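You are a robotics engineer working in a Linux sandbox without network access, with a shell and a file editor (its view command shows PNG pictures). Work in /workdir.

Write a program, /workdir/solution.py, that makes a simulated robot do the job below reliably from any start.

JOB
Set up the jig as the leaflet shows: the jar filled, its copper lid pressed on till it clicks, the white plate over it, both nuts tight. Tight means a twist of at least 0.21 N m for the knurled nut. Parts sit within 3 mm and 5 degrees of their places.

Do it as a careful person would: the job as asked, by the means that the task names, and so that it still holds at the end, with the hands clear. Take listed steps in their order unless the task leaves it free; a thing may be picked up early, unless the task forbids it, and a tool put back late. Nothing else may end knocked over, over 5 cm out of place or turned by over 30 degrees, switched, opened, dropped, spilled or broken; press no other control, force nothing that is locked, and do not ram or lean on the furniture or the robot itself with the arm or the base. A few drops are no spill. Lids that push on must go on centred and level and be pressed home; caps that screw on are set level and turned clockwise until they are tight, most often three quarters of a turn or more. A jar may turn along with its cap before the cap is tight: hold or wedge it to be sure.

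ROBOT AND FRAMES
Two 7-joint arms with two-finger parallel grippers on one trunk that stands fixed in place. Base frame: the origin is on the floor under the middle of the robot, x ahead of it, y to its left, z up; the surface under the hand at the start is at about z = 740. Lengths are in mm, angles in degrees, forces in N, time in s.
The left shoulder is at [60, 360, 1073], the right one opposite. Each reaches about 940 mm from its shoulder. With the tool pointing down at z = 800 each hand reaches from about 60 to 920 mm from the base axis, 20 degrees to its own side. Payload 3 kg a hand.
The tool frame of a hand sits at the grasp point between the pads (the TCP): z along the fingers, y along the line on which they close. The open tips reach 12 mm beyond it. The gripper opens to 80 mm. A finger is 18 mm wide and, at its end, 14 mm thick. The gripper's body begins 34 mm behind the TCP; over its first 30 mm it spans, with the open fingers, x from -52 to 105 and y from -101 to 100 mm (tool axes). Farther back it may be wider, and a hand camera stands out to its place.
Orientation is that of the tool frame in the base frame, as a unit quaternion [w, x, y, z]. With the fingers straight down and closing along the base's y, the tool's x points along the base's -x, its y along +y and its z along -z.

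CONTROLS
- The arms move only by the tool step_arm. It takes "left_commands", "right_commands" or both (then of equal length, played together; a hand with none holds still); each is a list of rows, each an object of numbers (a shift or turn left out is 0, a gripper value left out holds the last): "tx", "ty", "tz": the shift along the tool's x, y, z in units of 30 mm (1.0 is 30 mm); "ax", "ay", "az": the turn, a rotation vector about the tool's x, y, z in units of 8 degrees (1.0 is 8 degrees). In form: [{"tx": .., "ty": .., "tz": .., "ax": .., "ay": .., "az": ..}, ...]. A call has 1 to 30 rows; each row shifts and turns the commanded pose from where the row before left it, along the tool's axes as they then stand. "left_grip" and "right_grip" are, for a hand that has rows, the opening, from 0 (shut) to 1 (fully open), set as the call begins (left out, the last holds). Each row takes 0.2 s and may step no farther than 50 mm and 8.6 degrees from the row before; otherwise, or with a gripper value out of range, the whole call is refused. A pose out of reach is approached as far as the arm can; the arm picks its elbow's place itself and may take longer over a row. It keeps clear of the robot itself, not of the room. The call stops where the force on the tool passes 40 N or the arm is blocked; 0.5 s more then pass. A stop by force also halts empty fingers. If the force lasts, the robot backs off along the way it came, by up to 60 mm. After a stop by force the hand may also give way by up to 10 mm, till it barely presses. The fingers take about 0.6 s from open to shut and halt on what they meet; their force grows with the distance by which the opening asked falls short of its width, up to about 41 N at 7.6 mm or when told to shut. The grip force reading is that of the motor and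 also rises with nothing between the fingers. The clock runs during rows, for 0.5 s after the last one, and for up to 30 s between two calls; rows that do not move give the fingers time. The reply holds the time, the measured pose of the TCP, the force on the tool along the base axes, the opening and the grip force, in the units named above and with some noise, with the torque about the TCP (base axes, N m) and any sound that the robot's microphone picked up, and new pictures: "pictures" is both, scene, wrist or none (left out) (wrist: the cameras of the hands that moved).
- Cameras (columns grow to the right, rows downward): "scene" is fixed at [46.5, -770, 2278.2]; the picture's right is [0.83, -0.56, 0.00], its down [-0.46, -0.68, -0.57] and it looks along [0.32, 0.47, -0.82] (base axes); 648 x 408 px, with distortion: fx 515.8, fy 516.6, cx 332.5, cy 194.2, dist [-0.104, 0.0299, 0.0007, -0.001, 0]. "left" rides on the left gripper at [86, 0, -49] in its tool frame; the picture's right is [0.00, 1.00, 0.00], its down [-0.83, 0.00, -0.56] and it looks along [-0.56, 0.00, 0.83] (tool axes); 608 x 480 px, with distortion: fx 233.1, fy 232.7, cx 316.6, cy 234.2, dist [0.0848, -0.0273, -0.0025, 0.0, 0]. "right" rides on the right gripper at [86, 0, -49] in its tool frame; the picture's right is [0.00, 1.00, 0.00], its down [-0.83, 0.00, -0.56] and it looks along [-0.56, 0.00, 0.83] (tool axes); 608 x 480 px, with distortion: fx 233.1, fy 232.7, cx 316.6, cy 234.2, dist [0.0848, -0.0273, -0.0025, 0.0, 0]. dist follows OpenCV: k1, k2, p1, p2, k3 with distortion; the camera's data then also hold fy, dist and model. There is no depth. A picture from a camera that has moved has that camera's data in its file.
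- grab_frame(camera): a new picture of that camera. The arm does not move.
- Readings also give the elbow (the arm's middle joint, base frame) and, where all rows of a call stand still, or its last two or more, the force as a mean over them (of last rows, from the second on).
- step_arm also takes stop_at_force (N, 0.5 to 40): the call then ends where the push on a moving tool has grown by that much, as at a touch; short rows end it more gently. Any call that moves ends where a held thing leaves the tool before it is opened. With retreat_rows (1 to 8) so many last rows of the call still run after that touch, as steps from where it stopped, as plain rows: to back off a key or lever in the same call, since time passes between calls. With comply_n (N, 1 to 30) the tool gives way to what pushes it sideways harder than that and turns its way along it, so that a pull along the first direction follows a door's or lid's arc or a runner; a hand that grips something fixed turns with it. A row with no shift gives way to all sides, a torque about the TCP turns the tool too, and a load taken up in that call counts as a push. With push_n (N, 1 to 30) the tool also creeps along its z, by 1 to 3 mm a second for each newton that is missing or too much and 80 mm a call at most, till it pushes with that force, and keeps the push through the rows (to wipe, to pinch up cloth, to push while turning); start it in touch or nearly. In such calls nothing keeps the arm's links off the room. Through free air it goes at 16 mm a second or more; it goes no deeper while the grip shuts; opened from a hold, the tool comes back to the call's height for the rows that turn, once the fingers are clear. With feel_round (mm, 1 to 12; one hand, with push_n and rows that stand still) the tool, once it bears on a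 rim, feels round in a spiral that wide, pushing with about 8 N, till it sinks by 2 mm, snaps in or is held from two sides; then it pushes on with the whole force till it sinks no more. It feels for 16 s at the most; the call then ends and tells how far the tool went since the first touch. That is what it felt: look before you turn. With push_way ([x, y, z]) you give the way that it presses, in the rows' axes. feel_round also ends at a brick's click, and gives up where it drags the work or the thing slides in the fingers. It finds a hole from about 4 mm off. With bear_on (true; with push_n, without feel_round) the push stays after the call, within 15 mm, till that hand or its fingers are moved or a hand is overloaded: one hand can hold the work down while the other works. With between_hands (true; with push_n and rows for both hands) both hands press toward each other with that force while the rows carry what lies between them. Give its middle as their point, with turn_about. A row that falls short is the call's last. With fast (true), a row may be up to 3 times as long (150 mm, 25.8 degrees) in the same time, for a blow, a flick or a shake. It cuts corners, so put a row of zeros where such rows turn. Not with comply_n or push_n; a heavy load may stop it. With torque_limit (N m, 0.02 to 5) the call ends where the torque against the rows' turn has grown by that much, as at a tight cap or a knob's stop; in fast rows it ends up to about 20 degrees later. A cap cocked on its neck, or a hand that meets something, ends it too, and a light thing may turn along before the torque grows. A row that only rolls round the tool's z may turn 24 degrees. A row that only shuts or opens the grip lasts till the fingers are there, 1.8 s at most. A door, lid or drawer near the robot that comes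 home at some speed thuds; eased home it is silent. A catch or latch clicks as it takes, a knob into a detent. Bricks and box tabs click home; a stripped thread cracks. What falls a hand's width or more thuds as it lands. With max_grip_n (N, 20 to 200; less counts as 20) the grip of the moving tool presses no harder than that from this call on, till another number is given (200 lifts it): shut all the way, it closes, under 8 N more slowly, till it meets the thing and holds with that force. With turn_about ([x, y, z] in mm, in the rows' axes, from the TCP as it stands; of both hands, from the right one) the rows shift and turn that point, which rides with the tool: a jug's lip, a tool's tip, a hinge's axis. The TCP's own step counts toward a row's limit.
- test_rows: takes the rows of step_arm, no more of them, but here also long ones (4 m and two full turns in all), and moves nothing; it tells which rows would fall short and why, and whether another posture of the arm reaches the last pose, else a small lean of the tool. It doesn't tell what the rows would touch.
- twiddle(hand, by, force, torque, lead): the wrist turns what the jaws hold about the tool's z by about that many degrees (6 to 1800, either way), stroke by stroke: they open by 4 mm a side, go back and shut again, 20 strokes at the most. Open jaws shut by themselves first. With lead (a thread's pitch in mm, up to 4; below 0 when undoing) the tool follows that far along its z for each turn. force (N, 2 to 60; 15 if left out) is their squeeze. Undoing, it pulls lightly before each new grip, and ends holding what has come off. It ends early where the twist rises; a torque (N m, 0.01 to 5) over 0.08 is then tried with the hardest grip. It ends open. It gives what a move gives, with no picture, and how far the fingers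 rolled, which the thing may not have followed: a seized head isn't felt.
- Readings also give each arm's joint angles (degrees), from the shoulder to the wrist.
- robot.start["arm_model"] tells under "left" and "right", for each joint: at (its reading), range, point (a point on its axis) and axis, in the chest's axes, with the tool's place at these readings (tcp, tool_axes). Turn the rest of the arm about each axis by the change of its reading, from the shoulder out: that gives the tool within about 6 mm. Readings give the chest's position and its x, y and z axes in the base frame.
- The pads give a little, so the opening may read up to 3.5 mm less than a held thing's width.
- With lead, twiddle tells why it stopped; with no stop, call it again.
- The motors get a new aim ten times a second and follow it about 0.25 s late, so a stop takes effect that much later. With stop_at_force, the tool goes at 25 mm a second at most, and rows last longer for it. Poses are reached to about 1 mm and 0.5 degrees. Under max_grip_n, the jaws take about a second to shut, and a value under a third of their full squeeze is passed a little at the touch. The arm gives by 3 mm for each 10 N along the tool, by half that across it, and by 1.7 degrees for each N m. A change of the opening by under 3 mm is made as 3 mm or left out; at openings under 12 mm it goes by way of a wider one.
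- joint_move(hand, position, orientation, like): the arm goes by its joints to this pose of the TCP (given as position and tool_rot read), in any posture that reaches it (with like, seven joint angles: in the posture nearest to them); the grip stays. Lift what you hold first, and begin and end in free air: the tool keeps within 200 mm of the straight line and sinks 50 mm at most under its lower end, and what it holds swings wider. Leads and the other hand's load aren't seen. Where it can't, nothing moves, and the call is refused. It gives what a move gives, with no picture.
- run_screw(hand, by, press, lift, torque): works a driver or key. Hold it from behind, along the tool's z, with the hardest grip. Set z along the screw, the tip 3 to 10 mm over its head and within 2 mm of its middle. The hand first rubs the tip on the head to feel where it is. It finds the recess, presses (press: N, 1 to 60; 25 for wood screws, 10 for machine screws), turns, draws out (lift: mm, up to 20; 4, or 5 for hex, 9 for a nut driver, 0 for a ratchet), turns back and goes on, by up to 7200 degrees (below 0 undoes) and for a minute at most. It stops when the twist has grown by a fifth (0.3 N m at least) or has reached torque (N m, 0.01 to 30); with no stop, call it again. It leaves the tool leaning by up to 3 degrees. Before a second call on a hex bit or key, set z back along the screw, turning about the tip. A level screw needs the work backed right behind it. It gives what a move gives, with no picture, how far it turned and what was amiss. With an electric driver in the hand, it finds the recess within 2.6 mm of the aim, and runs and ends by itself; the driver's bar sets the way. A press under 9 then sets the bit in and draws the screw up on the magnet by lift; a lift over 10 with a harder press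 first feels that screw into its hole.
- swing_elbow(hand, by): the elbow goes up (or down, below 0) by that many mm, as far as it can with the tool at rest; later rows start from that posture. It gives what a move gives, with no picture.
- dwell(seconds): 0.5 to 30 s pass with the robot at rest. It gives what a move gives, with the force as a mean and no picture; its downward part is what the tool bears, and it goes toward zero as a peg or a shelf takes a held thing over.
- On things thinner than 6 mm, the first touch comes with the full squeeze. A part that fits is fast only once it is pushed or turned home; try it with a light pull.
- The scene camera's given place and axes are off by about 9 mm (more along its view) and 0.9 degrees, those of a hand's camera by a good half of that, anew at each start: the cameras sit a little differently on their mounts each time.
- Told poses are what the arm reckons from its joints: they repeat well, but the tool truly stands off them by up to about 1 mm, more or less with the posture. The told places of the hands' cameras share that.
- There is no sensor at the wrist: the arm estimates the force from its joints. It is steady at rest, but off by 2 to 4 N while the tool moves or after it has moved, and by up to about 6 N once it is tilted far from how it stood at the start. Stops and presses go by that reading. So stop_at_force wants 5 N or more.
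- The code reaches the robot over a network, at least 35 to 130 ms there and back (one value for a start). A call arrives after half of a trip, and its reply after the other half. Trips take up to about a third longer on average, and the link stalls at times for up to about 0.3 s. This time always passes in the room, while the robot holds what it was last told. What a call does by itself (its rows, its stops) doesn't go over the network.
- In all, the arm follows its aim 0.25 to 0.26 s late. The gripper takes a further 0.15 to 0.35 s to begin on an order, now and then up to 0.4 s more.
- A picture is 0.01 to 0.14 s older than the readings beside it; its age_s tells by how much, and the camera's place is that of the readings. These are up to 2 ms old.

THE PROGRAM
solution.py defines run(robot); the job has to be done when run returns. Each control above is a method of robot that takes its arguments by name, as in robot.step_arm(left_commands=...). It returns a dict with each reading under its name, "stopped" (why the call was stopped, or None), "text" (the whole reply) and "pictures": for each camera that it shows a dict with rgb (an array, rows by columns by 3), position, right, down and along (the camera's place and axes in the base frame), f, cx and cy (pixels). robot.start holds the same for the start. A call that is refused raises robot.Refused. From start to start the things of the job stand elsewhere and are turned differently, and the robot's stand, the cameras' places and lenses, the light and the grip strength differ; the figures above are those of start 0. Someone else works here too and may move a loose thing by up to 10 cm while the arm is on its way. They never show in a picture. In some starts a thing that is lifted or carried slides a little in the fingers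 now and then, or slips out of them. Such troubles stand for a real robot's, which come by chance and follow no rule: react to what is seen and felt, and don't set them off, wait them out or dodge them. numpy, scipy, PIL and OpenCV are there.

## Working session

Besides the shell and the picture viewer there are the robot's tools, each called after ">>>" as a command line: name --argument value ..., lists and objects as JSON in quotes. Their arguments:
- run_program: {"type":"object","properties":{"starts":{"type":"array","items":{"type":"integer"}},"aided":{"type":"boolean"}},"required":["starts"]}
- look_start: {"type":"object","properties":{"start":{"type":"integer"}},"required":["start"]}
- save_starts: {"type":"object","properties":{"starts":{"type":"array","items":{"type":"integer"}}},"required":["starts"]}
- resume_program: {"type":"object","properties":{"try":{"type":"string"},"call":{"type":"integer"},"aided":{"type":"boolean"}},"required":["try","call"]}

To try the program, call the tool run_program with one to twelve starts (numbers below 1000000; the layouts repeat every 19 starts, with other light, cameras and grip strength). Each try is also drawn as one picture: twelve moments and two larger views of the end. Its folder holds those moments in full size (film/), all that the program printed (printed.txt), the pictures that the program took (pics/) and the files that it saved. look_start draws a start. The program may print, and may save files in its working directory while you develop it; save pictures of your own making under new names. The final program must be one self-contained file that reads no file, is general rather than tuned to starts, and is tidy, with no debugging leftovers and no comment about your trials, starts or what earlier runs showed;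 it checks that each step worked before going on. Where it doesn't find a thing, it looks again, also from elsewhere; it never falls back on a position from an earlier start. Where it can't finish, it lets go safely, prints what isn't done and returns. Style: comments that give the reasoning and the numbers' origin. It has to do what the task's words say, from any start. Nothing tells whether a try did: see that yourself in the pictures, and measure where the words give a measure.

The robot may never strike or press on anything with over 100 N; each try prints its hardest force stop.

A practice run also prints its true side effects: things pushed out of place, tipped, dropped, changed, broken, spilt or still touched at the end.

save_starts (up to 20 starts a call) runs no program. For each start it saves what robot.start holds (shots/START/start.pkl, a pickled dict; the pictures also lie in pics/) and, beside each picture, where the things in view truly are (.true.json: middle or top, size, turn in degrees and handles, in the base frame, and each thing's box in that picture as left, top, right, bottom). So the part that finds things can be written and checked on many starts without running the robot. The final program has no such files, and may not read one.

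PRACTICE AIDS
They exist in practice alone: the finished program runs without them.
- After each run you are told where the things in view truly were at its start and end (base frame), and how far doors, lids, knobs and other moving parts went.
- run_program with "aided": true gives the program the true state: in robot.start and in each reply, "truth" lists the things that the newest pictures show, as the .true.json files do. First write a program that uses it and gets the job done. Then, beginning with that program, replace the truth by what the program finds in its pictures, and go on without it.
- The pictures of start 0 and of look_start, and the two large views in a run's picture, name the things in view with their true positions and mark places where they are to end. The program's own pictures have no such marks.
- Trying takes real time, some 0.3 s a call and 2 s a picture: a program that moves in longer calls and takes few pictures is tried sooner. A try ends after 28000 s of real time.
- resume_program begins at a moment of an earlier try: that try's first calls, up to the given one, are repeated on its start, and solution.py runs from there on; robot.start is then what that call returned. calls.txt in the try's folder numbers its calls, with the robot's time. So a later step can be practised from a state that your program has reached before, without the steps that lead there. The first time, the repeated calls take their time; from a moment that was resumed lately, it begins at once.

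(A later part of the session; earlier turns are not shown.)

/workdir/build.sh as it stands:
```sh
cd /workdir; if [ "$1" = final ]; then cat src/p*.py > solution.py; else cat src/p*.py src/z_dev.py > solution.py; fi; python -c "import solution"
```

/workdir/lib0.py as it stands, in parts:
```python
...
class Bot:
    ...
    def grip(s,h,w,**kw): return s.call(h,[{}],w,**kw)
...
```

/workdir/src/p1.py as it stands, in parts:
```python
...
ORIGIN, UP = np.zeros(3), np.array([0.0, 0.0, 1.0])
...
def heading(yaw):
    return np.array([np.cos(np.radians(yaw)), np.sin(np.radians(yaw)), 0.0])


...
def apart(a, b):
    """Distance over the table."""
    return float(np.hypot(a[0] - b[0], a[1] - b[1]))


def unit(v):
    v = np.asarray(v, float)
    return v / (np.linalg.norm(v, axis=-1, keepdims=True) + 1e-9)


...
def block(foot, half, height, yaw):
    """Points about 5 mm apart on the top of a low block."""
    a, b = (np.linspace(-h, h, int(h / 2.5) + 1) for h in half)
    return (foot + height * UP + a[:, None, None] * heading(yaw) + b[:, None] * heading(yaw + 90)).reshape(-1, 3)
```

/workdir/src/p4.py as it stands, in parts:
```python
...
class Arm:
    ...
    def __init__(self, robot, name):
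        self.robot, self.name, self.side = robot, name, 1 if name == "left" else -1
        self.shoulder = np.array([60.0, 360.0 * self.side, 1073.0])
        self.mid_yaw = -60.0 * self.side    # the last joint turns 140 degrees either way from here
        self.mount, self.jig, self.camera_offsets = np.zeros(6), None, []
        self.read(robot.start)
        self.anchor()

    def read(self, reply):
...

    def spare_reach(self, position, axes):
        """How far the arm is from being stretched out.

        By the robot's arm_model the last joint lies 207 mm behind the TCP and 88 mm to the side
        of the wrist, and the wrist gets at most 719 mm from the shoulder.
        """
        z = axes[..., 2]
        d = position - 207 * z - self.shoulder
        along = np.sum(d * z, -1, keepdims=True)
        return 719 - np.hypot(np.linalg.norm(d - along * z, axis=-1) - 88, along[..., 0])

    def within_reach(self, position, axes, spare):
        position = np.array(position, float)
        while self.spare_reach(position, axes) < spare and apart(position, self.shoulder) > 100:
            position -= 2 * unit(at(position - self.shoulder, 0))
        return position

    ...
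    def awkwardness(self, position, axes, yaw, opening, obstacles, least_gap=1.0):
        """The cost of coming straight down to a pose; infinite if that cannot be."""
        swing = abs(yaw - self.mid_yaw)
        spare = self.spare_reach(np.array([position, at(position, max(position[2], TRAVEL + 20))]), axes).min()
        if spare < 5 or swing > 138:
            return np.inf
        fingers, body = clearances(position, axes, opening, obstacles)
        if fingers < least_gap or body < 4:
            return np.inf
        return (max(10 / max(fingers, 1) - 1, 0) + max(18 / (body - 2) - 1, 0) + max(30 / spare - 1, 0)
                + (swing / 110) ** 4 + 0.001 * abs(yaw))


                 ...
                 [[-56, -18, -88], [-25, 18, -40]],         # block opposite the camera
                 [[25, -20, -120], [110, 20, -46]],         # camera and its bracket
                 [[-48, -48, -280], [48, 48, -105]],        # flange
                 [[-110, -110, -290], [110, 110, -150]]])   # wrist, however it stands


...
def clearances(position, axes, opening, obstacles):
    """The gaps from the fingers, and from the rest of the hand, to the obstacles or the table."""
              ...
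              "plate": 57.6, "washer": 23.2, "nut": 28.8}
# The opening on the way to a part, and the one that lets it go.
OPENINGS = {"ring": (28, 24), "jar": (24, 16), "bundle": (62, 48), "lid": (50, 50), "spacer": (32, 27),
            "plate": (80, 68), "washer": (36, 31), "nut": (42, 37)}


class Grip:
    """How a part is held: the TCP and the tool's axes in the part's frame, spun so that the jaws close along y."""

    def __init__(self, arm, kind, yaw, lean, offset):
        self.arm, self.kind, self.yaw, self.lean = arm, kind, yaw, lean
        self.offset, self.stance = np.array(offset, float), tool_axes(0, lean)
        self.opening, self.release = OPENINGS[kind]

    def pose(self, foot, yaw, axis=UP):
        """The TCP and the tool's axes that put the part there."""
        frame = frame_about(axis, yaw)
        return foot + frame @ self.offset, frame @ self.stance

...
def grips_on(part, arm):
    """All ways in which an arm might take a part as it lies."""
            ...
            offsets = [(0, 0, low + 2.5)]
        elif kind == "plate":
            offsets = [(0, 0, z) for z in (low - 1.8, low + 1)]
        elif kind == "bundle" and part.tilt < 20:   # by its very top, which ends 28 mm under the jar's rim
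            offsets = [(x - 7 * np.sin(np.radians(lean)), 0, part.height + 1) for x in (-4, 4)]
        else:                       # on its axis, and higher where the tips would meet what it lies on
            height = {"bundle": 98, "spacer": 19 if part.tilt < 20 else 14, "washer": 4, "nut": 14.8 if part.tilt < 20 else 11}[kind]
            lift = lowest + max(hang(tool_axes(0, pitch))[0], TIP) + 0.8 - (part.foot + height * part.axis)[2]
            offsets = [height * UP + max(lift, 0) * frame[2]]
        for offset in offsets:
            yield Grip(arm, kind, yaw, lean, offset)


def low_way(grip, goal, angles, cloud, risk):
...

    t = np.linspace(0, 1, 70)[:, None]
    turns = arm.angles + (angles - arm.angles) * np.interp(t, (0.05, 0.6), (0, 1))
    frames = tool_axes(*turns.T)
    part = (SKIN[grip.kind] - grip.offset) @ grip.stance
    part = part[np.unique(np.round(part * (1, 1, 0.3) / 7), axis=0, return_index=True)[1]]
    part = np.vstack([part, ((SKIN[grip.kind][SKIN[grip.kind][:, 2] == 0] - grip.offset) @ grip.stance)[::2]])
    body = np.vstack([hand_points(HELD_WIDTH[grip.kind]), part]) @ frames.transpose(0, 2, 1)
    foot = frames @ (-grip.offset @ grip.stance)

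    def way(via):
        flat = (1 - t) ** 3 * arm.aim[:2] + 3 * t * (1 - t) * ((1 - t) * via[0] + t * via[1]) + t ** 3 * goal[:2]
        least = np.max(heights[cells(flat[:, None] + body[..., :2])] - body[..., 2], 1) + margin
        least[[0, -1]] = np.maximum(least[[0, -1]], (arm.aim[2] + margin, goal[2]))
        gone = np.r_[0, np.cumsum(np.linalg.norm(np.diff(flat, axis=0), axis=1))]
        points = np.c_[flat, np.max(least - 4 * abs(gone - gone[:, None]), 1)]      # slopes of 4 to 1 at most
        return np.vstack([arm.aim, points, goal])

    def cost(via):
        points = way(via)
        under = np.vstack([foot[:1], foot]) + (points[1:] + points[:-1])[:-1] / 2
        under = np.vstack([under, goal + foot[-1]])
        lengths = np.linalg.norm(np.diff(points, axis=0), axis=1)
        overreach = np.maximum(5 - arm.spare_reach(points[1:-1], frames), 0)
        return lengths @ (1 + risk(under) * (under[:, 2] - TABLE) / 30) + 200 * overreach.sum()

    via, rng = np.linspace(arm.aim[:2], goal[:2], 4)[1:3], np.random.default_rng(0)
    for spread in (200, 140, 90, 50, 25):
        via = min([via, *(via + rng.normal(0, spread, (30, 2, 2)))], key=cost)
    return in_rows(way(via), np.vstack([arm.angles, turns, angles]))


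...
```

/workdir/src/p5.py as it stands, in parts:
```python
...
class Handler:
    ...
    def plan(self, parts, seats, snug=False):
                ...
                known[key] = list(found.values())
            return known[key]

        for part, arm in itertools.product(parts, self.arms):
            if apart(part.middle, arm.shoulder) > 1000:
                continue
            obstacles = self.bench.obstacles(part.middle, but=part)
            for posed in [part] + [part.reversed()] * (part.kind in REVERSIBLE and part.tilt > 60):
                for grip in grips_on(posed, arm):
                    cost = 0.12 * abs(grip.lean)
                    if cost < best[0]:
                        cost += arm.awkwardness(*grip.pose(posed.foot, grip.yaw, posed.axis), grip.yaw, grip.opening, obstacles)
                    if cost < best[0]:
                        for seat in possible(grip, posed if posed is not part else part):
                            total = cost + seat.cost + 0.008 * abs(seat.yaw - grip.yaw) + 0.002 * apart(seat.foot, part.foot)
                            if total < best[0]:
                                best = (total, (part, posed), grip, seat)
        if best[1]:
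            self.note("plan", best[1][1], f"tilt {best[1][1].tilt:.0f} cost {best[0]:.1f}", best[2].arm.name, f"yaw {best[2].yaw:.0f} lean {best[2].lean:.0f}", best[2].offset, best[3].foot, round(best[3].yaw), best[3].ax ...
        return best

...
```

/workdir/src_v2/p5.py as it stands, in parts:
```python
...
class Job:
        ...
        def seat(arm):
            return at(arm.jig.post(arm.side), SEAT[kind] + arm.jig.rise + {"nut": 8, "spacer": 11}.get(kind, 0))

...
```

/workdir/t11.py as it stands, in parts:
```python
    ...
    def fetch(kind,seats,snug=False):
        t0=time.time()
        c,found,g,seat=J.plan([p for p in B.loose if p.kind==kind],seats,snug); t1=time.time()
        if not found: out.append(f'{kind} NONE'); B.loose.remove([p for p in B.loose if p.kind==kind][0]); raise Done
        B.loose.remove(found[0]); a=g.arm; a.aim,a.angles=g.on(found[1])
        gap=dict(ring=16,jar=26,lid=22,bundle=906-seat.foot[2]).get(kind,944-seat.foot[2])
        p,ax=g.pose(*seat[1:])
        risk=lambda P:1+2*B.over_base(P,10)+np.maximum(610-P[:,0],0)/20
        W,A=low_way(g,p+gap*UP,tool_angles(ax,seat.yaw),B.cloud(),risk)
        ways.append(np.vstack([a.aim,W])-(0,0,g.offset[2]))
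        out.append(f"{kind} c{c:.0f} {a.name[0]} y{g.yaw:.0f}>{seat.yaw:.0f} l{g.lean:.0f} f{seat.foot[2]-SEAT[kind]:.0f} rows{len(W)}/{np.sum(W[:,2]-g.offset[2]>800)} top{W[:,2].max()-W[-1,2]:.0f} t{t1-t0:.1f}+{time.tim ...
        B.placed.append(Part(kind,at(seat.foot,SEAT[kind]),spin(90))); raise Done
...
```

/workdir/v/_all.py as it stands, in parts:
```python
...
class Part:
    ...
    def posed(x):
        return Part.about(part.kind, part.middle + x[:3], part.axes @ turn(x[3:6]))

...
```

View /workdir/v/a.png

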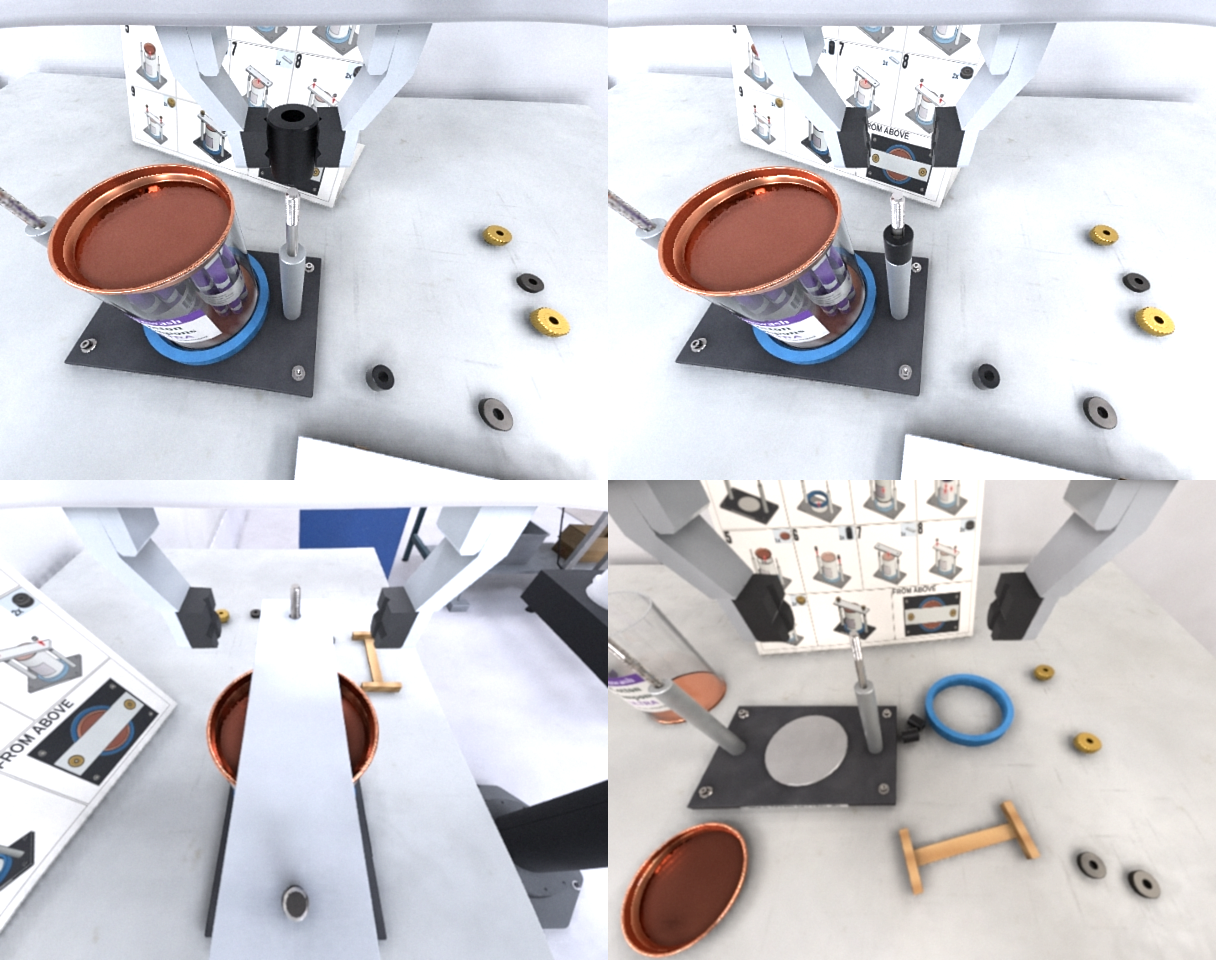

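```bash
cd /workdir; python - <<'E'
p=open('/workdir/src/p4.py').read()
p=p.replace('''        under = np.vstack([foot[:1], foot]) + (points[1:] + points[:-1])[:-1] / 2
        under = np.vstack([under, goal + foot[-1]])
''','''        under = np.vstack([foot[:1], foot]) + (points[1:] + points[:-1]) / 2
''')
open('/workdir/src/p4.py','w').write(p)
E
python t11.py 0 13
```

```text
0
   ring c3 r y68>45 l18 f0 rows24/19 top144 t0.5+0.2
   jar c1 l y-60>-57 l0 f0 rows14/0 top0 t0.1+0.2
   bundle c14 l y-120>-139 l-18 f8 rows23/7 top4 t2.3+0.1
   bundle c18 l y-38>-41 l-10 f14 rows25/7 top4 t1.2+0.1
   bundle c20 l y-90>-90 l-10 f16 rows22/8 top4 t0.7+0.1
   lid c5 l y-38>-38 l0 f0 rows15/8 top1 t1.2+0.2
   spacer NONE
   spacer c13 r y90>45 l25 f12 rows31/15 top4 t1.8+0.1
   plate c2 l y-87>-90 l0 f0 rows18/13 top4 t0.0+0.3
   washer c1 r y30>30 l0 f0 rows19/11 top3 t0.5+0.1
   washer c4 r y60>38 l18 f0 rows28/12 top4 t1.0+0.1
   nut c1 r y30>30 l0 f8 rows16/9 top2 t0.2+0.1
   nut c4 r y38>38 l18 f8 rows33/13 top4 t0.3+0.1
13
   ring c3 r y60>45 l18 f0 rows16/0 top9 t0.5+0.1
   jar c1 l y-45>-86 l0 f0 rows12/0 top0 t0.1+0.2
   bundle c14 l y-120>-139 l-18 f8 rows20/7 top4 t2.2+0.1
   bundle c18 l y-38>-41 l-10 f14 rows22/7 top4 t1.2+0.1
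   bundle c21 l y-90>-90 l-10 f16 rows24/8 top4 t0.8+0.2
   lid c5 l y-38>-38 l0 f0 rows18/8 top1 t0.4+0.2
   spacer c4 r y0>0 l0 f12 rows14/11 top4 t3.3+0.1
   spacer c8 r y105>45 l25 f12 rows30/10 top2 t2.5+0.1
   plate c1 l y-91>-90 l0 f0 rows17/12 top4 t0.0+0.2
   washer c0 r y30>30 l0 f0 rows19/11 top3 t0.2+0.1
   washer c4 r y38>38 l18 f0 rows32/12 top4 t0.2+0.1
   nut c1 r y30>30 l0 f8 rows19/10 top3 t0.2+0.1
   nut c5 r y15>38 l18 f8 rows33/13 top4 t0.1+0.1
```

View /workdir/v/a.png

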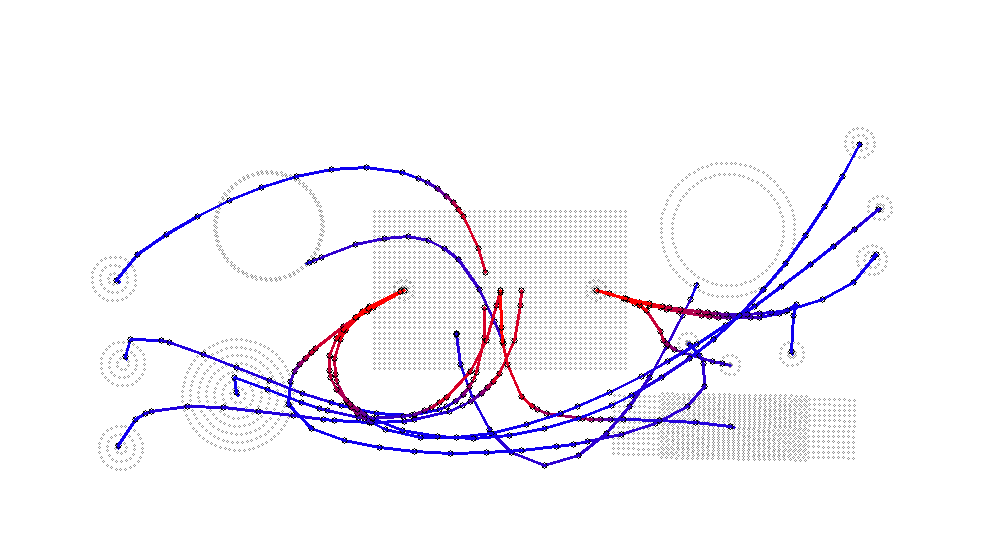

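```bash
cd /workdir; python - <<'E'
p=open('/workdir/src/p4.py').read()
p=p.replace('''# The opening on the way to a part, and the one that lets it go.
OPENINGS = {"ring": (28, 24), "jar": (24, 16), "bundle": (62, 48), "lid": (50, 50), "spacer": (32, 27),
            "plate": (80, 68), "washer": (36, 31), "nut": (42, 37)}
''','''# The opening on the way to a part, and a narrow one for letting it go and for cramped places.
OPENINGS = {"ring": (28, 20), "jar": (24, 16), "bundle": (62, 49), "lid": (50, 50), "spacer": (32, 25),
            "plate": (80, 68), "washer": (36, 29), "nut": (42, 35)}
''')
open('/workdir/src/p4.py','w').write(p)
p=open('/workdir/src/p5.py').read()
p=p.replace('''                        cost += arm.awkwardness(*grip.pose(posed.foot, grip.yaw, posed.axis), grip.yaw, grip.opening, obstacles)
''','''                        pose = *grip.pose(posed.foot, grip.yaw, posed.axis), grip.yaw
                        pick = arm.awkwardness(*pose, grip.opening, obstacles)
                        if pick == np.inf:
                            pick, grip.opening = 3 + arm.awkwardness(*pose, grip.release, obstacles), grip.release
                        cost += pick
''')
open('/workdir/src/p5.py','w').write(p)
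E
python t11.py 0 1 2 3 4 5 6 7 8 > v/o1.txt & python t11.py 9 10 11 12 13 14 15 16 17 18 > v/o2.txt; wait; cat v/o1.txt v/o2.txt | awk '{ if ($0 !~ /^ /) printf "\n%s:", $0; else if ($2=="NONE" || substr($2,2)+0>($1=="bundle"?24:10) || substr($8,4)+0>20) printf " |%s %s %s %s %s %s %s %s", $1,$2,$3,$4,$5,$6,$7,$8 }'
```

```text
0: |ring c3 r y68>45 l18 f0 rows24/19 top144 |spacer c13 r y98>90 l25 f12 rows11/8 top4 |spacer c13 r y90>45 l25 f12 rows32/16 top4
1: |bundle NONE       |spacer NONE      
2:
3: |ring c4 r y112>45 l18 f0 rows30/24 top150
4: |ring c3 r y82>45 l18 f0 rows21/17 top141 |spacer NONE      
5: |nut c13 r y180>165 l-40 f8 rows31/11 top4
6: |bundle NONE      
7: |ring c3 r y68>45 l18 f0 rows20/15 top137 |spacer NONE      
8: |bundle NONE      
9: |ring c4 r y75>45 l18 f0 rows23/19 top150
10: |bundle NONE      
11:
12: |ring c5 r y60>45 l25 f0 rows25/19 top155
13:
14: |ring c3 r y45>45 l18 f0 rows25/22 top144
15: |ring c3 r y68>45 l18 f0 rows21/16 top141
16: |spacer c14 r y90>38 l28 f12 rows29/16 top4
17:
18:
```

```bash
cd /workdir; python - <<'E'
p=open('/workdir/src/p4.py').read()
a=p.index('    def spare_reach'); b=p.index('    def within_reach')
p=p[:a]+'''    def wrist(self, position, axes):
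        """By the robot's arm_model the wrist lies 207 mm behind the TCP and 88 mm to the side, toward the arm."""
        z = axes[..., 2]
        d = self.shoulder - position
        return position - 207 * z + 88 * unit(d - z * np.sum(d * z, -1, keepdims=True))

    def spare_reach(self, position, axes):
        """How far the arm is from being stretched out: the wrist gets at most 719 mm from the shoulder."""
        return 719 - np.linalg.norm(self.wrist(position, axes) - self.shoulder, axis=-1)

'''+p[b:]
p=p.replace('''        fingers, body = clearances(position, axes, opening, obstacles)
        if fingers''','''        fingers, body = clearances(position, axes, opening, obstacles)
        body = min(body, np.linalg.norm(obstacles - self.wrist(position, axes), axis=1).min(initial=200) - WRIST_RADIUS)
        if fingers''')
p=p.replace('''                 [[-48, -48, -280], [48, 48, -105]],        # flange
                 [[-110, -110, -290], [110, 110, -150]]])   # wrist, however it stands
''','''                 [[-48, -48, -280], [48, 48, -105]]])       # flange
WRIST_RADIUS = 90.0
''')
p=p.replace('''    foot = frames @ (-grip.offset @ grip.stance)
''','''    straight = arm.aim + t * (goal - arm.aim)
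    wrist = (arm.wrist(straight, frames) - straight)[:, None] + block(ORIGIN, (65, 65), -55, 0)[::17]
    body, foot = np.concatenate([body, wrist], 1), frames @ (-grip.offset @ grip.stance)
''')
open('/workdir/src/p4.py','w').write(p)
E
cat > plans.sh <<'E'
python t11.py 0 1 2 3 4 5 6 7 8 > v/o1.txt & python t11.py 9 10 11 12 13 14 15 16 17 18 > v/o2.txt; wait; cat v/o1.txt v/o2.txt | awk '{ if ($0 !~ /^ /) printf "\n%s:", $0; else if ($2=="NONE" || substr($2,2)+0>($1=="bundle"?24:10) || substr($8,4)+0>20) printf " |%s %s %s %s %s %s %s %s", $1,$2,$3,$4,$5,$6,$7,$8 }'
E
sed -i "s/out.append(f'{kind} NONE')/out.append(f'{kind} NONE {[str(p) for p in B.loose if p.kind==kind]}')/" t11.py; sh plans.sh
```

```text
0: |spacer c12 r y98>90 l18 f12 rows11/8 top2 |spacer c13 r y90>45 l25 f12 rows32/16 top4
1: |ring c1 r y90>90 l0 f0 rows20/13 top127 |bundle NONE ['bundle at (922, 371)']   |spacer NONE ['spacer at (652, -16)']  
2:
3: |ring c1 r y82>82 l0 f0 rows21/16 top141
4: |ring c1 r y82>82 l0 f0 rows20/15 top141 |spacer NONE ['spacer at (651, -25)']  
5: |nut c13 r y180>165 l-40 f8 rows29/9 top4
6: |bundle NONE ['bundle at (884, 424)']  
7: |spacer NONE ['spacer at (651, -28)']  
8: |ring c1 r y68>68 l0 f0 rows23/18 top141 |bundle NONE ['bundle at (884, 428)']  
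9: |ring c1 r y90>90 l0 f0 rows19/13 top127
10: |bundle NONE ['bundle at (900, 402)']  
11:
12:
13:
14: |ring c2 r y75>75 l10 f0 rows20/12 top131
15: |ring c1 r y98>90 l0 f0 rows22/15 top138
16: |ring c1 r y68>68 l0 f0 rows22/15 top138 |spacer c14 r y90>38 l28 f12 rows29/16 top4
17: |ring c1 r y75>75 l0 f0 rows21/16 top141
18:
```

```bash
cd /workdir; python - <<'E'
p=open('/workdir/src/p4.py').read()
p=p.replace('''    def __init__(self, arm, kind, yaw, lean, offset):
        self.arm, self.kind, self.yaw, self.lean = arm, kind, yaw, lean
''','''    def __init__(self, arm, kind, yaw, lean, offset, cost=0.0):
        self.arm, self.kind, self.yaw, self.lean, self.cost = arm, kind, yaw, lean, cost + 0.12 * abs(lean)
''')
p=p.replace('''            offsets = [height * UP + max(lift, 0) * frame[2]]
        for offset''','''            offsets = [height * UP + max(lift, 0) * frame[2]]
            # Beside the base or another part the fingers may have to stand a little off the middle, or higher.
            for shift in [4 * heading(yaw), -4 * heading(yaw)] + [6.5 * UP] * (kind == "spacer" and part.tilt < 20):
                yield Grip(arm, kind, yaw, lean, offsets[0] + shift @ frame, 3)
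        for offset''')
p=p.replace('''    for spread in (200, 140, 90, 50, 25):
        via = min([via, *(via + rng.normal(0, spread, (30, 2, 2)))], key=cost)''','''    for spread, n in ((250, 150), (140, 50), (90, 30), (50, 30), (25, 30)):
        via = min([via, *(via + rng.normal(0, spread, (n, 2, 2)))], key=cost)''')
p=p.replace('''                 [[25, -20, -120], [110, 20, -46]],         # camera and its bracket
                 [[-48, -48, -280], [48, 48, -105]]])       # flange
''','''                 [[25, -20, -120], [110, 20, -46]],         # camera and its bracket
                 [[-47, -22, -280], [47, 22, -105]],        # the round flange, as two boxes
                 [[-38, -40, -280], [38, 40, -105]]])
''')
open('/workdir/src/p4.py','w').write(p)
p=open('/workdir/src/p5.py').read()
p=p.replace('''                for grip in grips_on(posed, arm):
                    cost = 0.12 * abs(grip.lean)
''','''                for grip in sorted(grips_on(posed, arm), key=lambda g: g.cost):
                    # What lies far out leaves few ways of holding it, so it gets the first and roomiest seat.
                    cost = grip.cost + 0.05 * min(1000 - apart(part.middle, arm.shoulder), 230) * snug
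''')
open('/workdir/src/p5.py','w').write(p)
E
sed -i 's/"bundle"?24/"bundle"?34/' plans.sh; sh plans.sh; grep -c . v/o1.txt; awk '{print $NF}' v/o1.txt | grep ^t | sort -t t -k2 -n | tail -3
```

```text
0: |spacer c12 r y98>90 l18 f12 rows16/9 top4 |spacer c12 r y98>22 l28 f6 rows32/11 top4
1: |bundle NONE ['bundle at (922, 371)']  
2:
3:
4:
5: |nut c13 r y180>165 l-40 f8 rows28/10 top4
6:
7:
8:
9:
10:
11:
12:
13:
14:
15:
16: |spacer c13 r y75>22 l28 f6 rows25/10 top4
17:
18:126
t27.1+0.1
t27.9+0.1
t29.2+0.1
```

```bash
cd /workdir; sh build.sh; awk '{print $1,$NF}' v/o1.txt v/o2.txt | grep " t" | sed 's/ t/ /;s/+/ /' | awk '{s[$1]+=$2;n[$1]++; if($2>m[$1])m[$1]=$2} END{for(k in s)print k,s[k]/n[k],m[k]}'
```

```text
jar 0.1 0.1
spacer 12.3132 29.2
nut 0.292105 0.6
washer 0.5 0.9
lid 1.10526 1.9
plate 0 
ring 0.210526 0.3
bundle 1.72857 2.9
```

>>> run_program --starts '[13,3,9]' --aided true

```text
start 13: the program ran to its end; ended at 1044 s after 362 calls; force stops 1, the hardest at 40 N; side effects: none; picture: runs/020_start13/film.png
truly, at the start (base frame, mm): nest ring middle [800.0, -178.0, 749.0], turned -104.0 degrees; sample jar middle [804.0, 281.0, 811.0], turned -49.0 degrees; white hold-down plate middle [603.0, -184.0, 759.0], turned -91.0 degrees; sample bundle middle [582.0, 429.0, 795.0], turned -148.0 degrees; sample bundle middle [666.0, 427.0, 795.0], turned -85.0 degrees; sample bundle middle [751.0, 436.0, 795.0], turned -75.0 degrees; black spacer middle [687.0, -138.0, 752.0], turned -61.0 degrees; thick washer middle [676.0, -242.0, 744.0], turned -93.0 degrees; black spacer middle [665.0, -180.0, 752.0], turned -85.0 degrees; thick washer middle [822.0, -330.0, 744.0], turned -74.0 degrees; copper sample lid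 middle [635.0, 312.0, 747.0], turned -101.0 degrees; knurled nut middle [770.0, -322.0, 748.0], turned -67.0 degrees; knurled nut middle [887.0, -310.0, 748.0], turned -77.0 degrees; plate rest middle [603.0, -184.0, 747.0], turned -91.0 degrees
truly, at the end (base frame, mm): nest ring middle [741.0, 51.0, 761.0], turned -112.0 degrees; sample jar middle [742.0, 51.0, 827.0], turned -80.0 degrees; white hold-down plate middle [739.0, 51.0, 907.0], turned -90.0 degrees; sample bundle middle [745.0, 28.0, 815.0], turned -63.0 degrees; sample bundle middle [718.0, 65.0, 815.0], turned -77.0 degrees; sample bundle middle [761.0, 69.0, 815.0], turned -89.0 degrees; black spacer middle [740.0, -45.0, 890.0], turned -62.0 degrees; thick washer middle [740.0, -46.0, 916.0], turned -94.0 degrees; black spacer middle [740.0, 145.0, 890.0], turned -86.0 degrees; thick washer middle [740.0, 144.0, 916.0], turned -70.0 degrees; copper sample lid middle [742.0, 51.0, 894.0], turned -100.0 degrees; knurled nut middle [740.0, -45.0, 929.0], turned -95.0 degrees; knurled nut middle [740.0, 145.0, 929.0], turned -82.0 degrees; plate rest middle [603.0, -184.0, 747.0], turned -91.0 degrees

start 3: the program ran to its end; ended at 672 s after 387 calls; force stops 0; side effects: none; picture: runs/020_start3/film.png
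truly, at the start (base frame, mm): nest ring middle [834.0, -143.0, 749.0], turned -84.0 degrees; sample jar middle [791.0, 254.0, 811.0], turned -91.0 degrees; white hold-down plate middle [618.0, -278.0, 759.0], turned -84.0 degrees; sample bundle middle [631.0, 451.0, 795.0], turned -116.0 degrees; sample bundle middle [716.0, 381.0, 795.0], turned -76.0 degrees; sample bundle middle [811.0, 361.0, 795.0], turned -78.0 degrees; black spacer middle [617.0, -85.0, 752.0], turned -61.0 degrees; thick washer middle [729.0, -200.0, 744.0], turned -94.0 degrees; black spacer middle [569.0, -84.0, 752.0], turned -72.0 degrees; thick washer middle [732.0, -369.0, 744.0], turned -75.0 degrees; copper sample lid middle [608.0, 241.0, 747.0], turned -106.0 degrees; knurled nut middle [770.0, -252.0, 748.0], turned -73.0 degrees; knurled nut middle [786.0, -341.0, 748.0], turned -123.0 degrees; plate rest middle [618.0, -278.0, 747.0], turned -84.0 degrees
truly, at the end (base frame, mm): nest ring middle [740.0, 51.0, 761.0], turned -81.0 degrees; sample jar middle [742.0, 51.0, 827.0], turned -90.0 degrees; white hold-down plate middle [740.0, 50.0, 907.0], turned -90.0 degrees; sample bundle middle [742.0, 28.0, 815.0], turned -38.0 degrees; sample bundle middle [721.0, 70.0, 815.0], turned -80.0 degrees; sample bundle middle [766.0, 70.0, 815.0], turned -100.0 degrees; black spacer middle [740.0, -46.0, 890.0], turned -60.0 degrees; thick washer middle [729.0, -200.0, 744.0], turned -94.0 degrees; thick washer middle [732.0, -369.0, 744.0], turned -75.0 degrees; copper sample lid middle [742.0, 51.0, 894.0], turned -108.0 degrees; knurled nut middle [770.0, -252.0, 748.0], turned -73.0 degrees; knurled nut middle [786.0, -341.0, 748.0], turned -123.0 degrees; plate rest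 middle [618.0, -278.0, 747.0], turned -84.0 degrees
45 the ring: the ring at (835, -143) is not where it was; looking again
65 the ring: the ring slipped from the fingers; looking again
280 the plate: the plate did not go in; looking again
387  File "solution.py", line 1472, in fetch
    raise Failed(f"no {kind} was found")
<run_path>.Failed: no plate was found

start 9: the program ran to its end; ended at 912 s after 387 calls; force stops 0; side effects: none; picture: runs/020_start9/film.png
truly, at the start (base frame, mm): nest ring middle [869.0, -174.0, 749.0], turned -91.0 degrees; sample jar middle [810.0, 281.0, 811.0], turned -65.0 degrees; white hold-down plate middle [600.0, -275.0, 759.0], turned -107.0 degrees; sample bundle middle [611.0, 436.0, 795.0], turned -136.0 degrees; sample bundle middle [685.0, 408.0, 795.0], turned -80.0 degrees; sample bundle middle [778.0, 425.0, 795.0], turned -54.0 degrees; black spacer middle [729.0, -178.0, 752.0], turned -123.0 degrees; thick washer middle [695.0, -288.0, 744.0], turned -96.0 degrees; black spacer middle [663.0, -92.0, 752.0], turned -119.0 degrees; thick washer middle [713.0, -376.0, 744.0], turned -110.0 degrees; copper sample lid middle [636.0, 273.0, 747.0], turned -76.0 degrees; knurled nut middle [760.0, -324.0, 748.0], turned -109.0 degrees; knurled nut middle [746.0, -236.0, 748.0], turned -112.0 degrees; plate rest middle [600.0, -275.0, 747.0], turned -107.0 degrees
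truly, at the end (base frame, mm): nest ring middle [741.0, 50.0, 761.0], turned -100.0 degrees; sample jar middle [742.0, 51.0, 827.0], turned -85.0 degrees; white hold-down plate middle [740.0, 51.0, 907.0], turned -90.0 degrees; sample bundle middle [747.0, 26.0, 815.0], turned -128.0 degrees; sample bundle middle [761.0, 69.0, 815.0], turned -97.0 degrees; sample bundle middle [718.0, 67.0, 815.0], turned -55.0 degrees; black spacer middle [740.0, -45.0, 890.0], turned -123.0 degrees; thick washer middle [740.0, -46.0, 916.0], turned -96.0 degrees; thick washer middle [740.0, 145.0, 916.0], turned -110.0 degrees; copper sample lid middle [742.0, 51.0, 894.0], turned -77.0 degrees; knurled nut middle [740.0, 145.0, 929.0], turned -135.0 degrees; knurled nut middle [740.0, -45.0, 929.0], turned -134.0 degrees; plate rest middle [600.0, -275.0, 747.0], turned -107.0 degrees
```

```bash
cd /workdir; cat runs/020_start13/log.txt | cut -c1-230 | grep -v " look \|TRUE"; grep -v " look " runs/020_start3/log.txt | cut -c1-230 | sed -n '1,28p;/right spacer/,$p' | head -90
```

```text
39 == the ring
39 plan ring at (799, -178) tilt 0 cost 0.6 right yaw 68 lean 0 [ 0.  61.4 17.8] [739.4  50.1 751.5] 68 [0. 0. 1.]
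51 grip 10.5 [ 743.8 -154.2  757.8] [0.4 0.1 1. ]
51 way 16 top 10 high rows 0
53 in hand [ 0.1  0.6 -0.5] 0.11743311068354258 0.85
56 touch [683.6  73.8 770. ] 1.6 [ 1.2 -0.9 -0.5]
61 confirm [-0.8  0.2  1.3] 0.6 0.68
61 == the jar
61 plan jar at (803, 281) tilt 0 cost 0.9 left yaw -45 lean 0 [  0.  -53.5 134. ] [738.2  50.3 754.7] -85 [0. 0. 1.]
72 grip 1.7 [764.9 243.7 873.6] [-0.4 -0.5  1. ]
72 way 13 top 1 high rows 0
74 in hand [ 1.7 -2.1  0.5] 0.2756052330139722 0.47
78 touch [686.1  45.2 889.5] 1.5 [ 0.5 -0.7  0.5]
83 confirm [-2.1  1.   1.3] 0.8 0.63
83 == bundle 1
83 plan bundle at (749, 436) tilt 0 cost 25.3 left yaw -120 lean -18 [  6.2   0.  111. ] [760.1  69.3 766.7] -139 [0. 0. 1.]
94 grip 41.9 [746.4 431.  851.5] [ 0.1 -0.7  0.8]
94 way 21 top 3 high rows 7
98 touch -2.7
103 confirm [ 2.4  3.2 -0.1] 2.2 0.4
103 == bundle 2
103 plan bundle at (664, 427) tilt 0 cost 29.4 left yaw -38 lean -10 [  5.2   0.  111. ] [716.3  69.3 772.7] -41 [0. 0. 1.]
111 grip 42.0 [669.  424.1 850.4] [0.4 1.2 1.8]
111 way 22 top 3 high rows 6
118 touch -1.0
123 confirm [-3.4  0.4  0.7] 1.4 0.38
123 == bundle 3
123 plan bundle at (580, 429) tilt 0 cost 30.3 left yaw 0 lean -18 [  6.2   0.  111. ] [738.2  26.3 770.7] 78 [0. 0. 1.]
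134 grip 43.0 [587.1 429.  850.5] [ 0.2 -0.2  2.4]
134 way 27 top 3 high rows 7
138 touch -3.0
143 confirm [ 2.1 -1.3 -0.2] 0.8 0.28
143 == the lid
143 plan lid at (635, 312) tilt 0 cost 5.1 left yaw -38 lean 0 [ 0.   0.  15.3] [738.2  50.3 885.7] -38 [0. 0. 1.]
155 grip 71.0 [634.1 313.  753.6] [-0.4 -0.1  2.5]
155 way 16 top 1 high rows 8
160 touch [737.8  49.7 910.1] 9.4 [ 0.3 -0.9  1.9]
      161 ['the left tool went since the first touch: [-0.4, -0.2, 0.0]']
161 felt [738.1  49.6 901.6] 0.9
      162 ['heard: snap']
162 push [738.9  49.7 900.3] [-1.8  2.2 21.8]
      163 ['stopped in row 1 (left hand): the force on the tool passed its limit at 40 N (the readings are from after the stop)']
167 confirm [ 2.1  1.2 -0.1] 1.6 0.75
167 == the right spacer
167 plan spacer at (686, -138) tilt 0 cost 4.2 right yaw 45 lean 0 [ 0.  0. 19.] [739.4 -45.9 889. ] 45 [0. 0. 1.]
182 grip 18.8 [ 687.1 -137.3  759.6] [ 2.7 -1.   0. ]
182 way 16 top 4 high rows 10
186 touch [740.1 -45.  908.9] 0.7 [0.5 0.5 0.4]
191 confirm [ 0.9  1.1 -0.5] 0.8 0.82
191 == the left spacer
191 plan spacer at (665, -180) tilt 0 cost 7.4 left yaw -22 lean 10 [ 0.  0. 19.] [738.  146.3 888.2] -22 [0. 0. 1.]
206 grip 19.2 [ 664. -179.  759.] [-0.5 -0.9  1.4]
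206 way 27 top 4 high rows 9
212 touch [738.5 146.3 907.4] -0.1 [-1.5 -2.9  2.7]
217 confirm [ 2.2 -1.8 -1.3] 1.0 0.89
217 == the plate
217 plan plate at (602, -184) tilt 0 cost 0.8 left yaw -91 lean 0 [ 0.   0.  13.8] [738.2  50.3 901.2] -90 [0. 0. 1.]
227 grip 57.5 [ 601.7 -183.7  765.7] [-1.4 -0.7  1.4]
227 way 17 top 2 high rows 12
231 touch [738.7  50.4 914.1] -0.1 [0.2 0.5 2.9]
236 confirm [ 0.2 -0.5  0.8] 1.1 0.63
236 == the right washer
236 plan washer at (676, -242) tilt 0 cost 0.5 right yaw 30 lean -0 [ 0.   0.  12.8] [739.4 -45.9 912. ] 30 [0. 0. 1.]
251 grip 22.9 [ 676.2 -240.4  752.8] [-1.  -0.3  0.5]
251 way 14 top 4 high rows 10
257 touch [740.5 -45.1 925.4] 0.7 [0.2 0.4 5.9]
262 confirm [0.5 0.4 0.3] 0.7 0.92
262 == the left washer
262 plan washer at (821, -330) tilt 0 cost 4.4 right yaw 38 lean 18 [ 0.   0.  15.1] [739.5 146.1 912. ] 38 [0. 0. 1.]
277 grip 22.3 [ 820.9 -329.6  755.8] [ 0.9 -0.8  1.6]
277 way 29 top 4 high rows 10
281 touch [739.5 146.3 951.5] 24.4 [-0.5  0.1  0.7]
      282 ['the right tool went since the first touch: [-0.7, -1.3, -0.1]', 'stopped in row 3 (right hand): it sank and bears again, or is held from two sides']
282 felt [739.1 144.1 928.4] 1.3
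287 confirm [ 1.1 -1.  -0.3] 1.1 0.95
287 == the right nut
287 plan nut at (770, -322) tilt 0 cost 0.6 right yaw 30 lean 0 [ 0.   0.  14.8] [739.4 -45.9 927.5] 30 [0. 0. 1.]
300 grip 28.7 [ 771.5 -321.2  753.5] [0.5 0.8 0.2]
300 way 17 top 2 high rows 10
302 touch [739.4 -45.9 949. ] 7.5 [0.  0.7 0.7]
      303 ['the right tool went since the first touch: [1.5, 1.5, -7.6]', 'stopped in row 3 (right hand): it sank and bears again, or is held from two sides']
303 felt [740.8 -44.5 941.3] -0.2
308 confirm [ 2.1  1.6 -1.6] 2.7 0.82
308 == the left nut
308 plan nut at (886, -310) tilt 0 cost 4.9 right yaw 15 lean 18 [-0.   0.  15.1] [739.5 146.1 927.5] 38 [0. 0. 1.]
320 grip 28.9 [ 887.9 -309.3  754.8] [-0.2 -0.6  2.2]
320 way 30 top 4 high rows 10
325 touch [740.3 145.3 942.9] 0.2 [ 2.2 -0.6  0.9]
330 confirm [ 0.9 -0.6 -0.2] 1.1 0.68
330 == tightening the right nut
338 twiddle [740.2 -45.3 939.5] [-90.6  -0.6  -0.1] 44.4  ['fingers rolled: 1050.0']
339 twiddle [740.  -44.8 936.6] [-80.9  -0.6   0.4] 44.4  ['fingers rolled: 890.0']
340 twiddle [740.1 -45.6 936.3] [-80.2  -0.6   0.1] 44.4  ['fingers rolled: 900.0']
341 twiddle [740.1 -44.9 938.4] [40.4  0.9  0. ] 44.1 the twist at the wrist rose to the torque asked for ['fingers rolled: 775.0']
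345 confirm [ 1.6  1.8 -0.7] 0.6 0.76
345 == tightening the left nut
353 twiddle [739.7 144.6 938.4] [-230.4   -0.8    0.3] 45.4  ['fingers rolled: 1070.0']
354 twiddle [739.5 144.7 936.3] [-230.7   -0.8    0.6] 44.4  ['fingers rolled: 900.0']
355 twiddle [739.3 145.3 937.8] [-127.     0.7   -0.1] 43.8  ['fingers rolled: 676.0']
356 twiddle [738.1 144.5 940.7] [-156.2    0.4    0. ] 45.1 the twist at the wrist rose to the torque asked for ['fingers rolled: 749.0']
360 confirm [-0.3 -1.6 -1.7] 1.1 0.69
39 == the ring
39 plan ring at (835, -143) tilt 0 cost 0.6 right yaw 75 lean 0 [ 0.  61.4 17.8] [740.3  50.2 752.1] 75 [0. 0. 1.]
45 PRINT the ring: the ring at (835, -143) is not where it was; looking again
54 survey [ 835.  -143.2  749.1] ['plate at (619, -278) z758 t0', 'nut at (787, -341) z748 t0', 'washer at (733, -369) z744 t0', 'spacer at (617, -85) z753 t0', 'nut at (770, -252) z748 t0', 'washer at (729, -200) z744 t0', 'ring 
      TRUE [([879.0, -202.0, 749.0], 0)]
54 plan ring at (880, -202) tilt 0 cost 1.2 right yaw 90 lean 0 [ 0.  61.4 17.8] [740.3  50.2 752.1] 90 [0. 0. 1.]
63 grip 10.4 [ 818.8 -202.1  757.9] [ 1.3  0.4 -0.9]
63 way 18 top 9 high rows 0
      64 ['stopped in row 7 (right hand): the held thing left the tool']
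64 SLIP ring 0.0 [ 727.5 -169.3  771.4] stopped in row 7 (right hand):
65 PRINT the ring: the ring slipped from the fingers; looking again
74 survey [ 727.4 -169.3  780.4] ['washer at (733, -369) z744 t0', 'plate at (618, -278) z758 t0', 'nut at (786, -341) z748 t0', 'spacer at (617, -85) z752 t0', 'spacer at (569, -84) z752 t0', 'washer at (729, -200) z744 t0', 'rin
      TRUE [([804.0, -204.0, 758.0], 8)]
74 plan ring at (804, -204) tilt 8 cost 1.0 right yaw 65 lean -2 [ 0.  61.4 18.2] [740.3  50.2 752.1] 68 [0. 0. 1.]
83 grip 11.2 [ 749.5 -176.2  768.8] [ 1.1 -1.2 -0.1]
83 way 16 top 11 high rows 0
85 in hand [ 0.2  0.3 -0.2] 0.2212936756094197 0.75
89 touch [684.3  74.1 770.2] 0.7 [ 0.5  0.2 -0.2]
94 confirm [-0.4  0.4  1.1] 0.5 0.68
      TRUE [([740.0, 50.0, 761.0], 0)]
94 == the jar
94 plan jar at (791, 254) tilt 0 cost 0.6 left yaw -60 lean 0 [  0.  -53.5 134. ] [739.9  50.7 755.5] -58 [0. 0. 1.]
109 grip 2.1 [743.6 227.1 874.6] [-0.4 -0.3  2.3]
109 way 14 top 1 high rows 0
111 in hand [ 2.3 -1.8 -0.7] 1.7188966710711213 0.39
114 touch [693.1  20.7 890.9] 3.8 [ 1.2 -1.6  1. ]
119 confirm [-1.3 -0.6  1.7] 0.6 0.71
      TRUE [([740.0, 49.0, 827.0], 0)]
214 == the right spacer
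214 plan spacer at (617, -85) tilt 0 cost 3.9 right yaw 45 lean -0 [ 0.  0. 19.] [740.3 -45.8 889.6] 45 [0. 0. 1.]
226 grip 19.0 [617.2 -84.3 758.8] [ 2.4 -1.  -0.5]
226 way 20 top 4 high rows 8
230 touch [740.5 -45.2 907.7] -0.5 [ 1.9  2.3 -0.3]
235 confirm [ 1.2  1.  -0.5] 1.1 0.76
      TRUE [([740.0, -46.0, 890.0], 0), ([569.0, -84.0, 752.0], 0)]
235 == the left spacer
235 plan spacer at (569, -84) tilt 0 cost 4.6 left yaw -38 lean 0 [ 0.  0. 19.] [739.7 146.7 889. ] -38 [0. 0. 1.]
247 grip 19.5 [569.1 -84.2 758.9] [ 1.7 -1.8  2. ]
247 way 23 top 4 high rows 8
253 touch [740.  147.2 954.7] 46.7 [ 1.5 -0.9  2. ]
      254 ['the left tool went since the first touch: [-0.2, -1.9, -53.4]', 'stopped in row 3 (left hand): it sank and bears again, or is held from two sides']
254 felt [739.9 145.  901.2] -6.8
259 confirm [ 0.4 -2.2 -0.6] 0.9 0.82
      TRUE [([740.0, -46.0, 890.0], 0), ([740.0, 145.0, 890.0], 0)]
259 == the plate
259 plan plate at (618, -278) tilt 0 cost 3.6 right yaw 96 lean 10 [ 0.   0.  15.3] [740.3  50.2 902.6] 90 [0. 0. 1.]
274 grip 57.7 [ 618.6 -277.6  769.3] [ 0.6 -0.3 -1.3]
274 way 22 top 2 high rows 10
278 touch [740.1  51.4 922.3] 5.1 [ 1.6 -1.8 -1.9]
      279 ['the right tool went since the first touch: [-0.4, -1.6, -0.2]', 'stopped in row 3 (right hand): it sank and bears again, or is held from two sides']
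279 felt [739.9  49.6 922.1] 4.9
280 PRINT the plate: the plate did not go in; looking again
293 survey [740.2  49.1 947.1] ['washer at (729, -200) z744 t0'] {'ring': 0, 'jar': 0, 'bundle': 0, 'lid': 0, 'spacer': 0, 'plate': 1, 'washer': 0, 'nut': 0}
      TRUE [([740.0, 50.0, 907.0], 0)]
301 survey [630.3  50.2   0. ] ['washer at (729, -200) z744 t0'] {'ring': 0, 'jar': 0, 'bundle': 0, 'lid': 0, 'spacer': 0, 'plate': 1, 'washer': 0, 'nut': 0}
      TRUE [([740.0, 50.0, 907.0], 0)]
309 survey [870.3  50.2   0. ] [] {'ring': 0, 'jar': 0, 'bundle': 0, 'lid': 0, 'spacer': 0, 'plate': 1, 'washer': 0, 'nut': 0}
      TRUE [([740.0, 50.0, 907.0], 0)]
317 survey [ 630.3 -209.8    0. ] ['washer at (732, -369) z744 t0', 'nut at (788, -342) z748 t0', 'washer at (729, -200) z744 t0', 'nut at (788, -342) z748 t0'] {'ring': 0, 'jar': 0, 'bundle': 0, 'lid': 0, 'spacer': 0, 'plate': 1,
      TRUE [([740.0, 50.0, 907.0], 0)]
327 survey [630.3 310.2   0. ] [] {'ring': 0, 'jar': 0, 'bundle': 0, 'lid': 0, 'spacer': 0, 'plate': 1, 'washer': 0, 'nut': 0}
      TRUE [([740.0, 50.0, 907.0], 0)]
337 survey [ 870.3 -209.8    0. ] ['washer at (732, -369) z744 t0', 'nut at (786, -340) z748 t0', 'washer at (729, -200) z744 t0', 'nut at (786, -340) z748 t0'] {'ring': 0, 'jar': 0, 'bundle': 0, 'lid': 0, 'spacer': 0, 'plate': 1,
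      TRUE [([740.0, 50.0, 907.0], 0)]
347 survey [870.3 310.2   0. ] [] {'ring': 0, 'jar': 0, 'bundle': 0, 'lid': 0, 'spacer': 0, 'plate': 1, 'washer': 0, 'nut': 0}
      TRUE [([740.0, 50.0, 907.0], 0)]
357 survey [ 630.3 -469.8    0. ] ['washer at (733, -369) z744 t0', 'nut at (786, -340) z748 t0', 'nut at (786, -341) z748 t0'] {'ring': 0, 'jar': 0, 'bundle': 0, 'lid': 0, 'spacer': 0, 'plate': 1, 'washer': 0, 'nut': 0}
      TRUE [([740.0, 50.0, 907.0], 0)]
367 survey [630.3 570.2   0. ] [] {'ring': 0, 'jar': 0, 'bundle': 0, 'lid': 0, 'spacer': 0, 'plate': 1, 'washer': 0, 'nut': 0}
      TRUE [([740.0, 50.0, 907.0], 0)]
377 survey [ 870.3 -469.8    0. ] ['washer at (732, -369) z743 t0', 'nut at (786, -341) z747 t0', 'nut at (786, -341) z748 t0'] {'ring': 0, 'jar': 0, 'bundle': 0, 'lid': 0, 'spacer': 0, 'plate': 1, 'washer': 0, 'nut': 0}
      TRUE [([740.0, 50.0, 907.0], 0)]
387 survey [870.3 570.2   0. ] [] {'ring': 0, 'jar': 0, 'bundle': 0, 'lid': 0, 'spacer': 0, 'plate': 1, 'washer': 0, 'nut': 0}
      TRUE [([740.0, 50.0, 907.0], 0)]
Traceback (most recent call last):
  File "solution.py", line 1666, in run
    job.run()
    ~~~~~~~^^
  File "solution.py", line 1624, in run
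    self.attempt(name, kind, step)
    ~~~~~~~~~~~~^^^^^^^^^^^^^^^^^^
  File "solution.py", line 1614, in attempt
    return step()
  File "solution.py", line 1558, in put_plate
    seat = self.fetch("plate", lambda g, _: [Seat(0, self.place_of("plate", g.arm), yaw) for yaw in g.arm.yaws(180, g.arm.jig.yaw + 90)])
  File "solution.py", line 1472, in fetch
    raise Failed(f"no {kind} was found")
<run_path>.Failed: no plate was found
```

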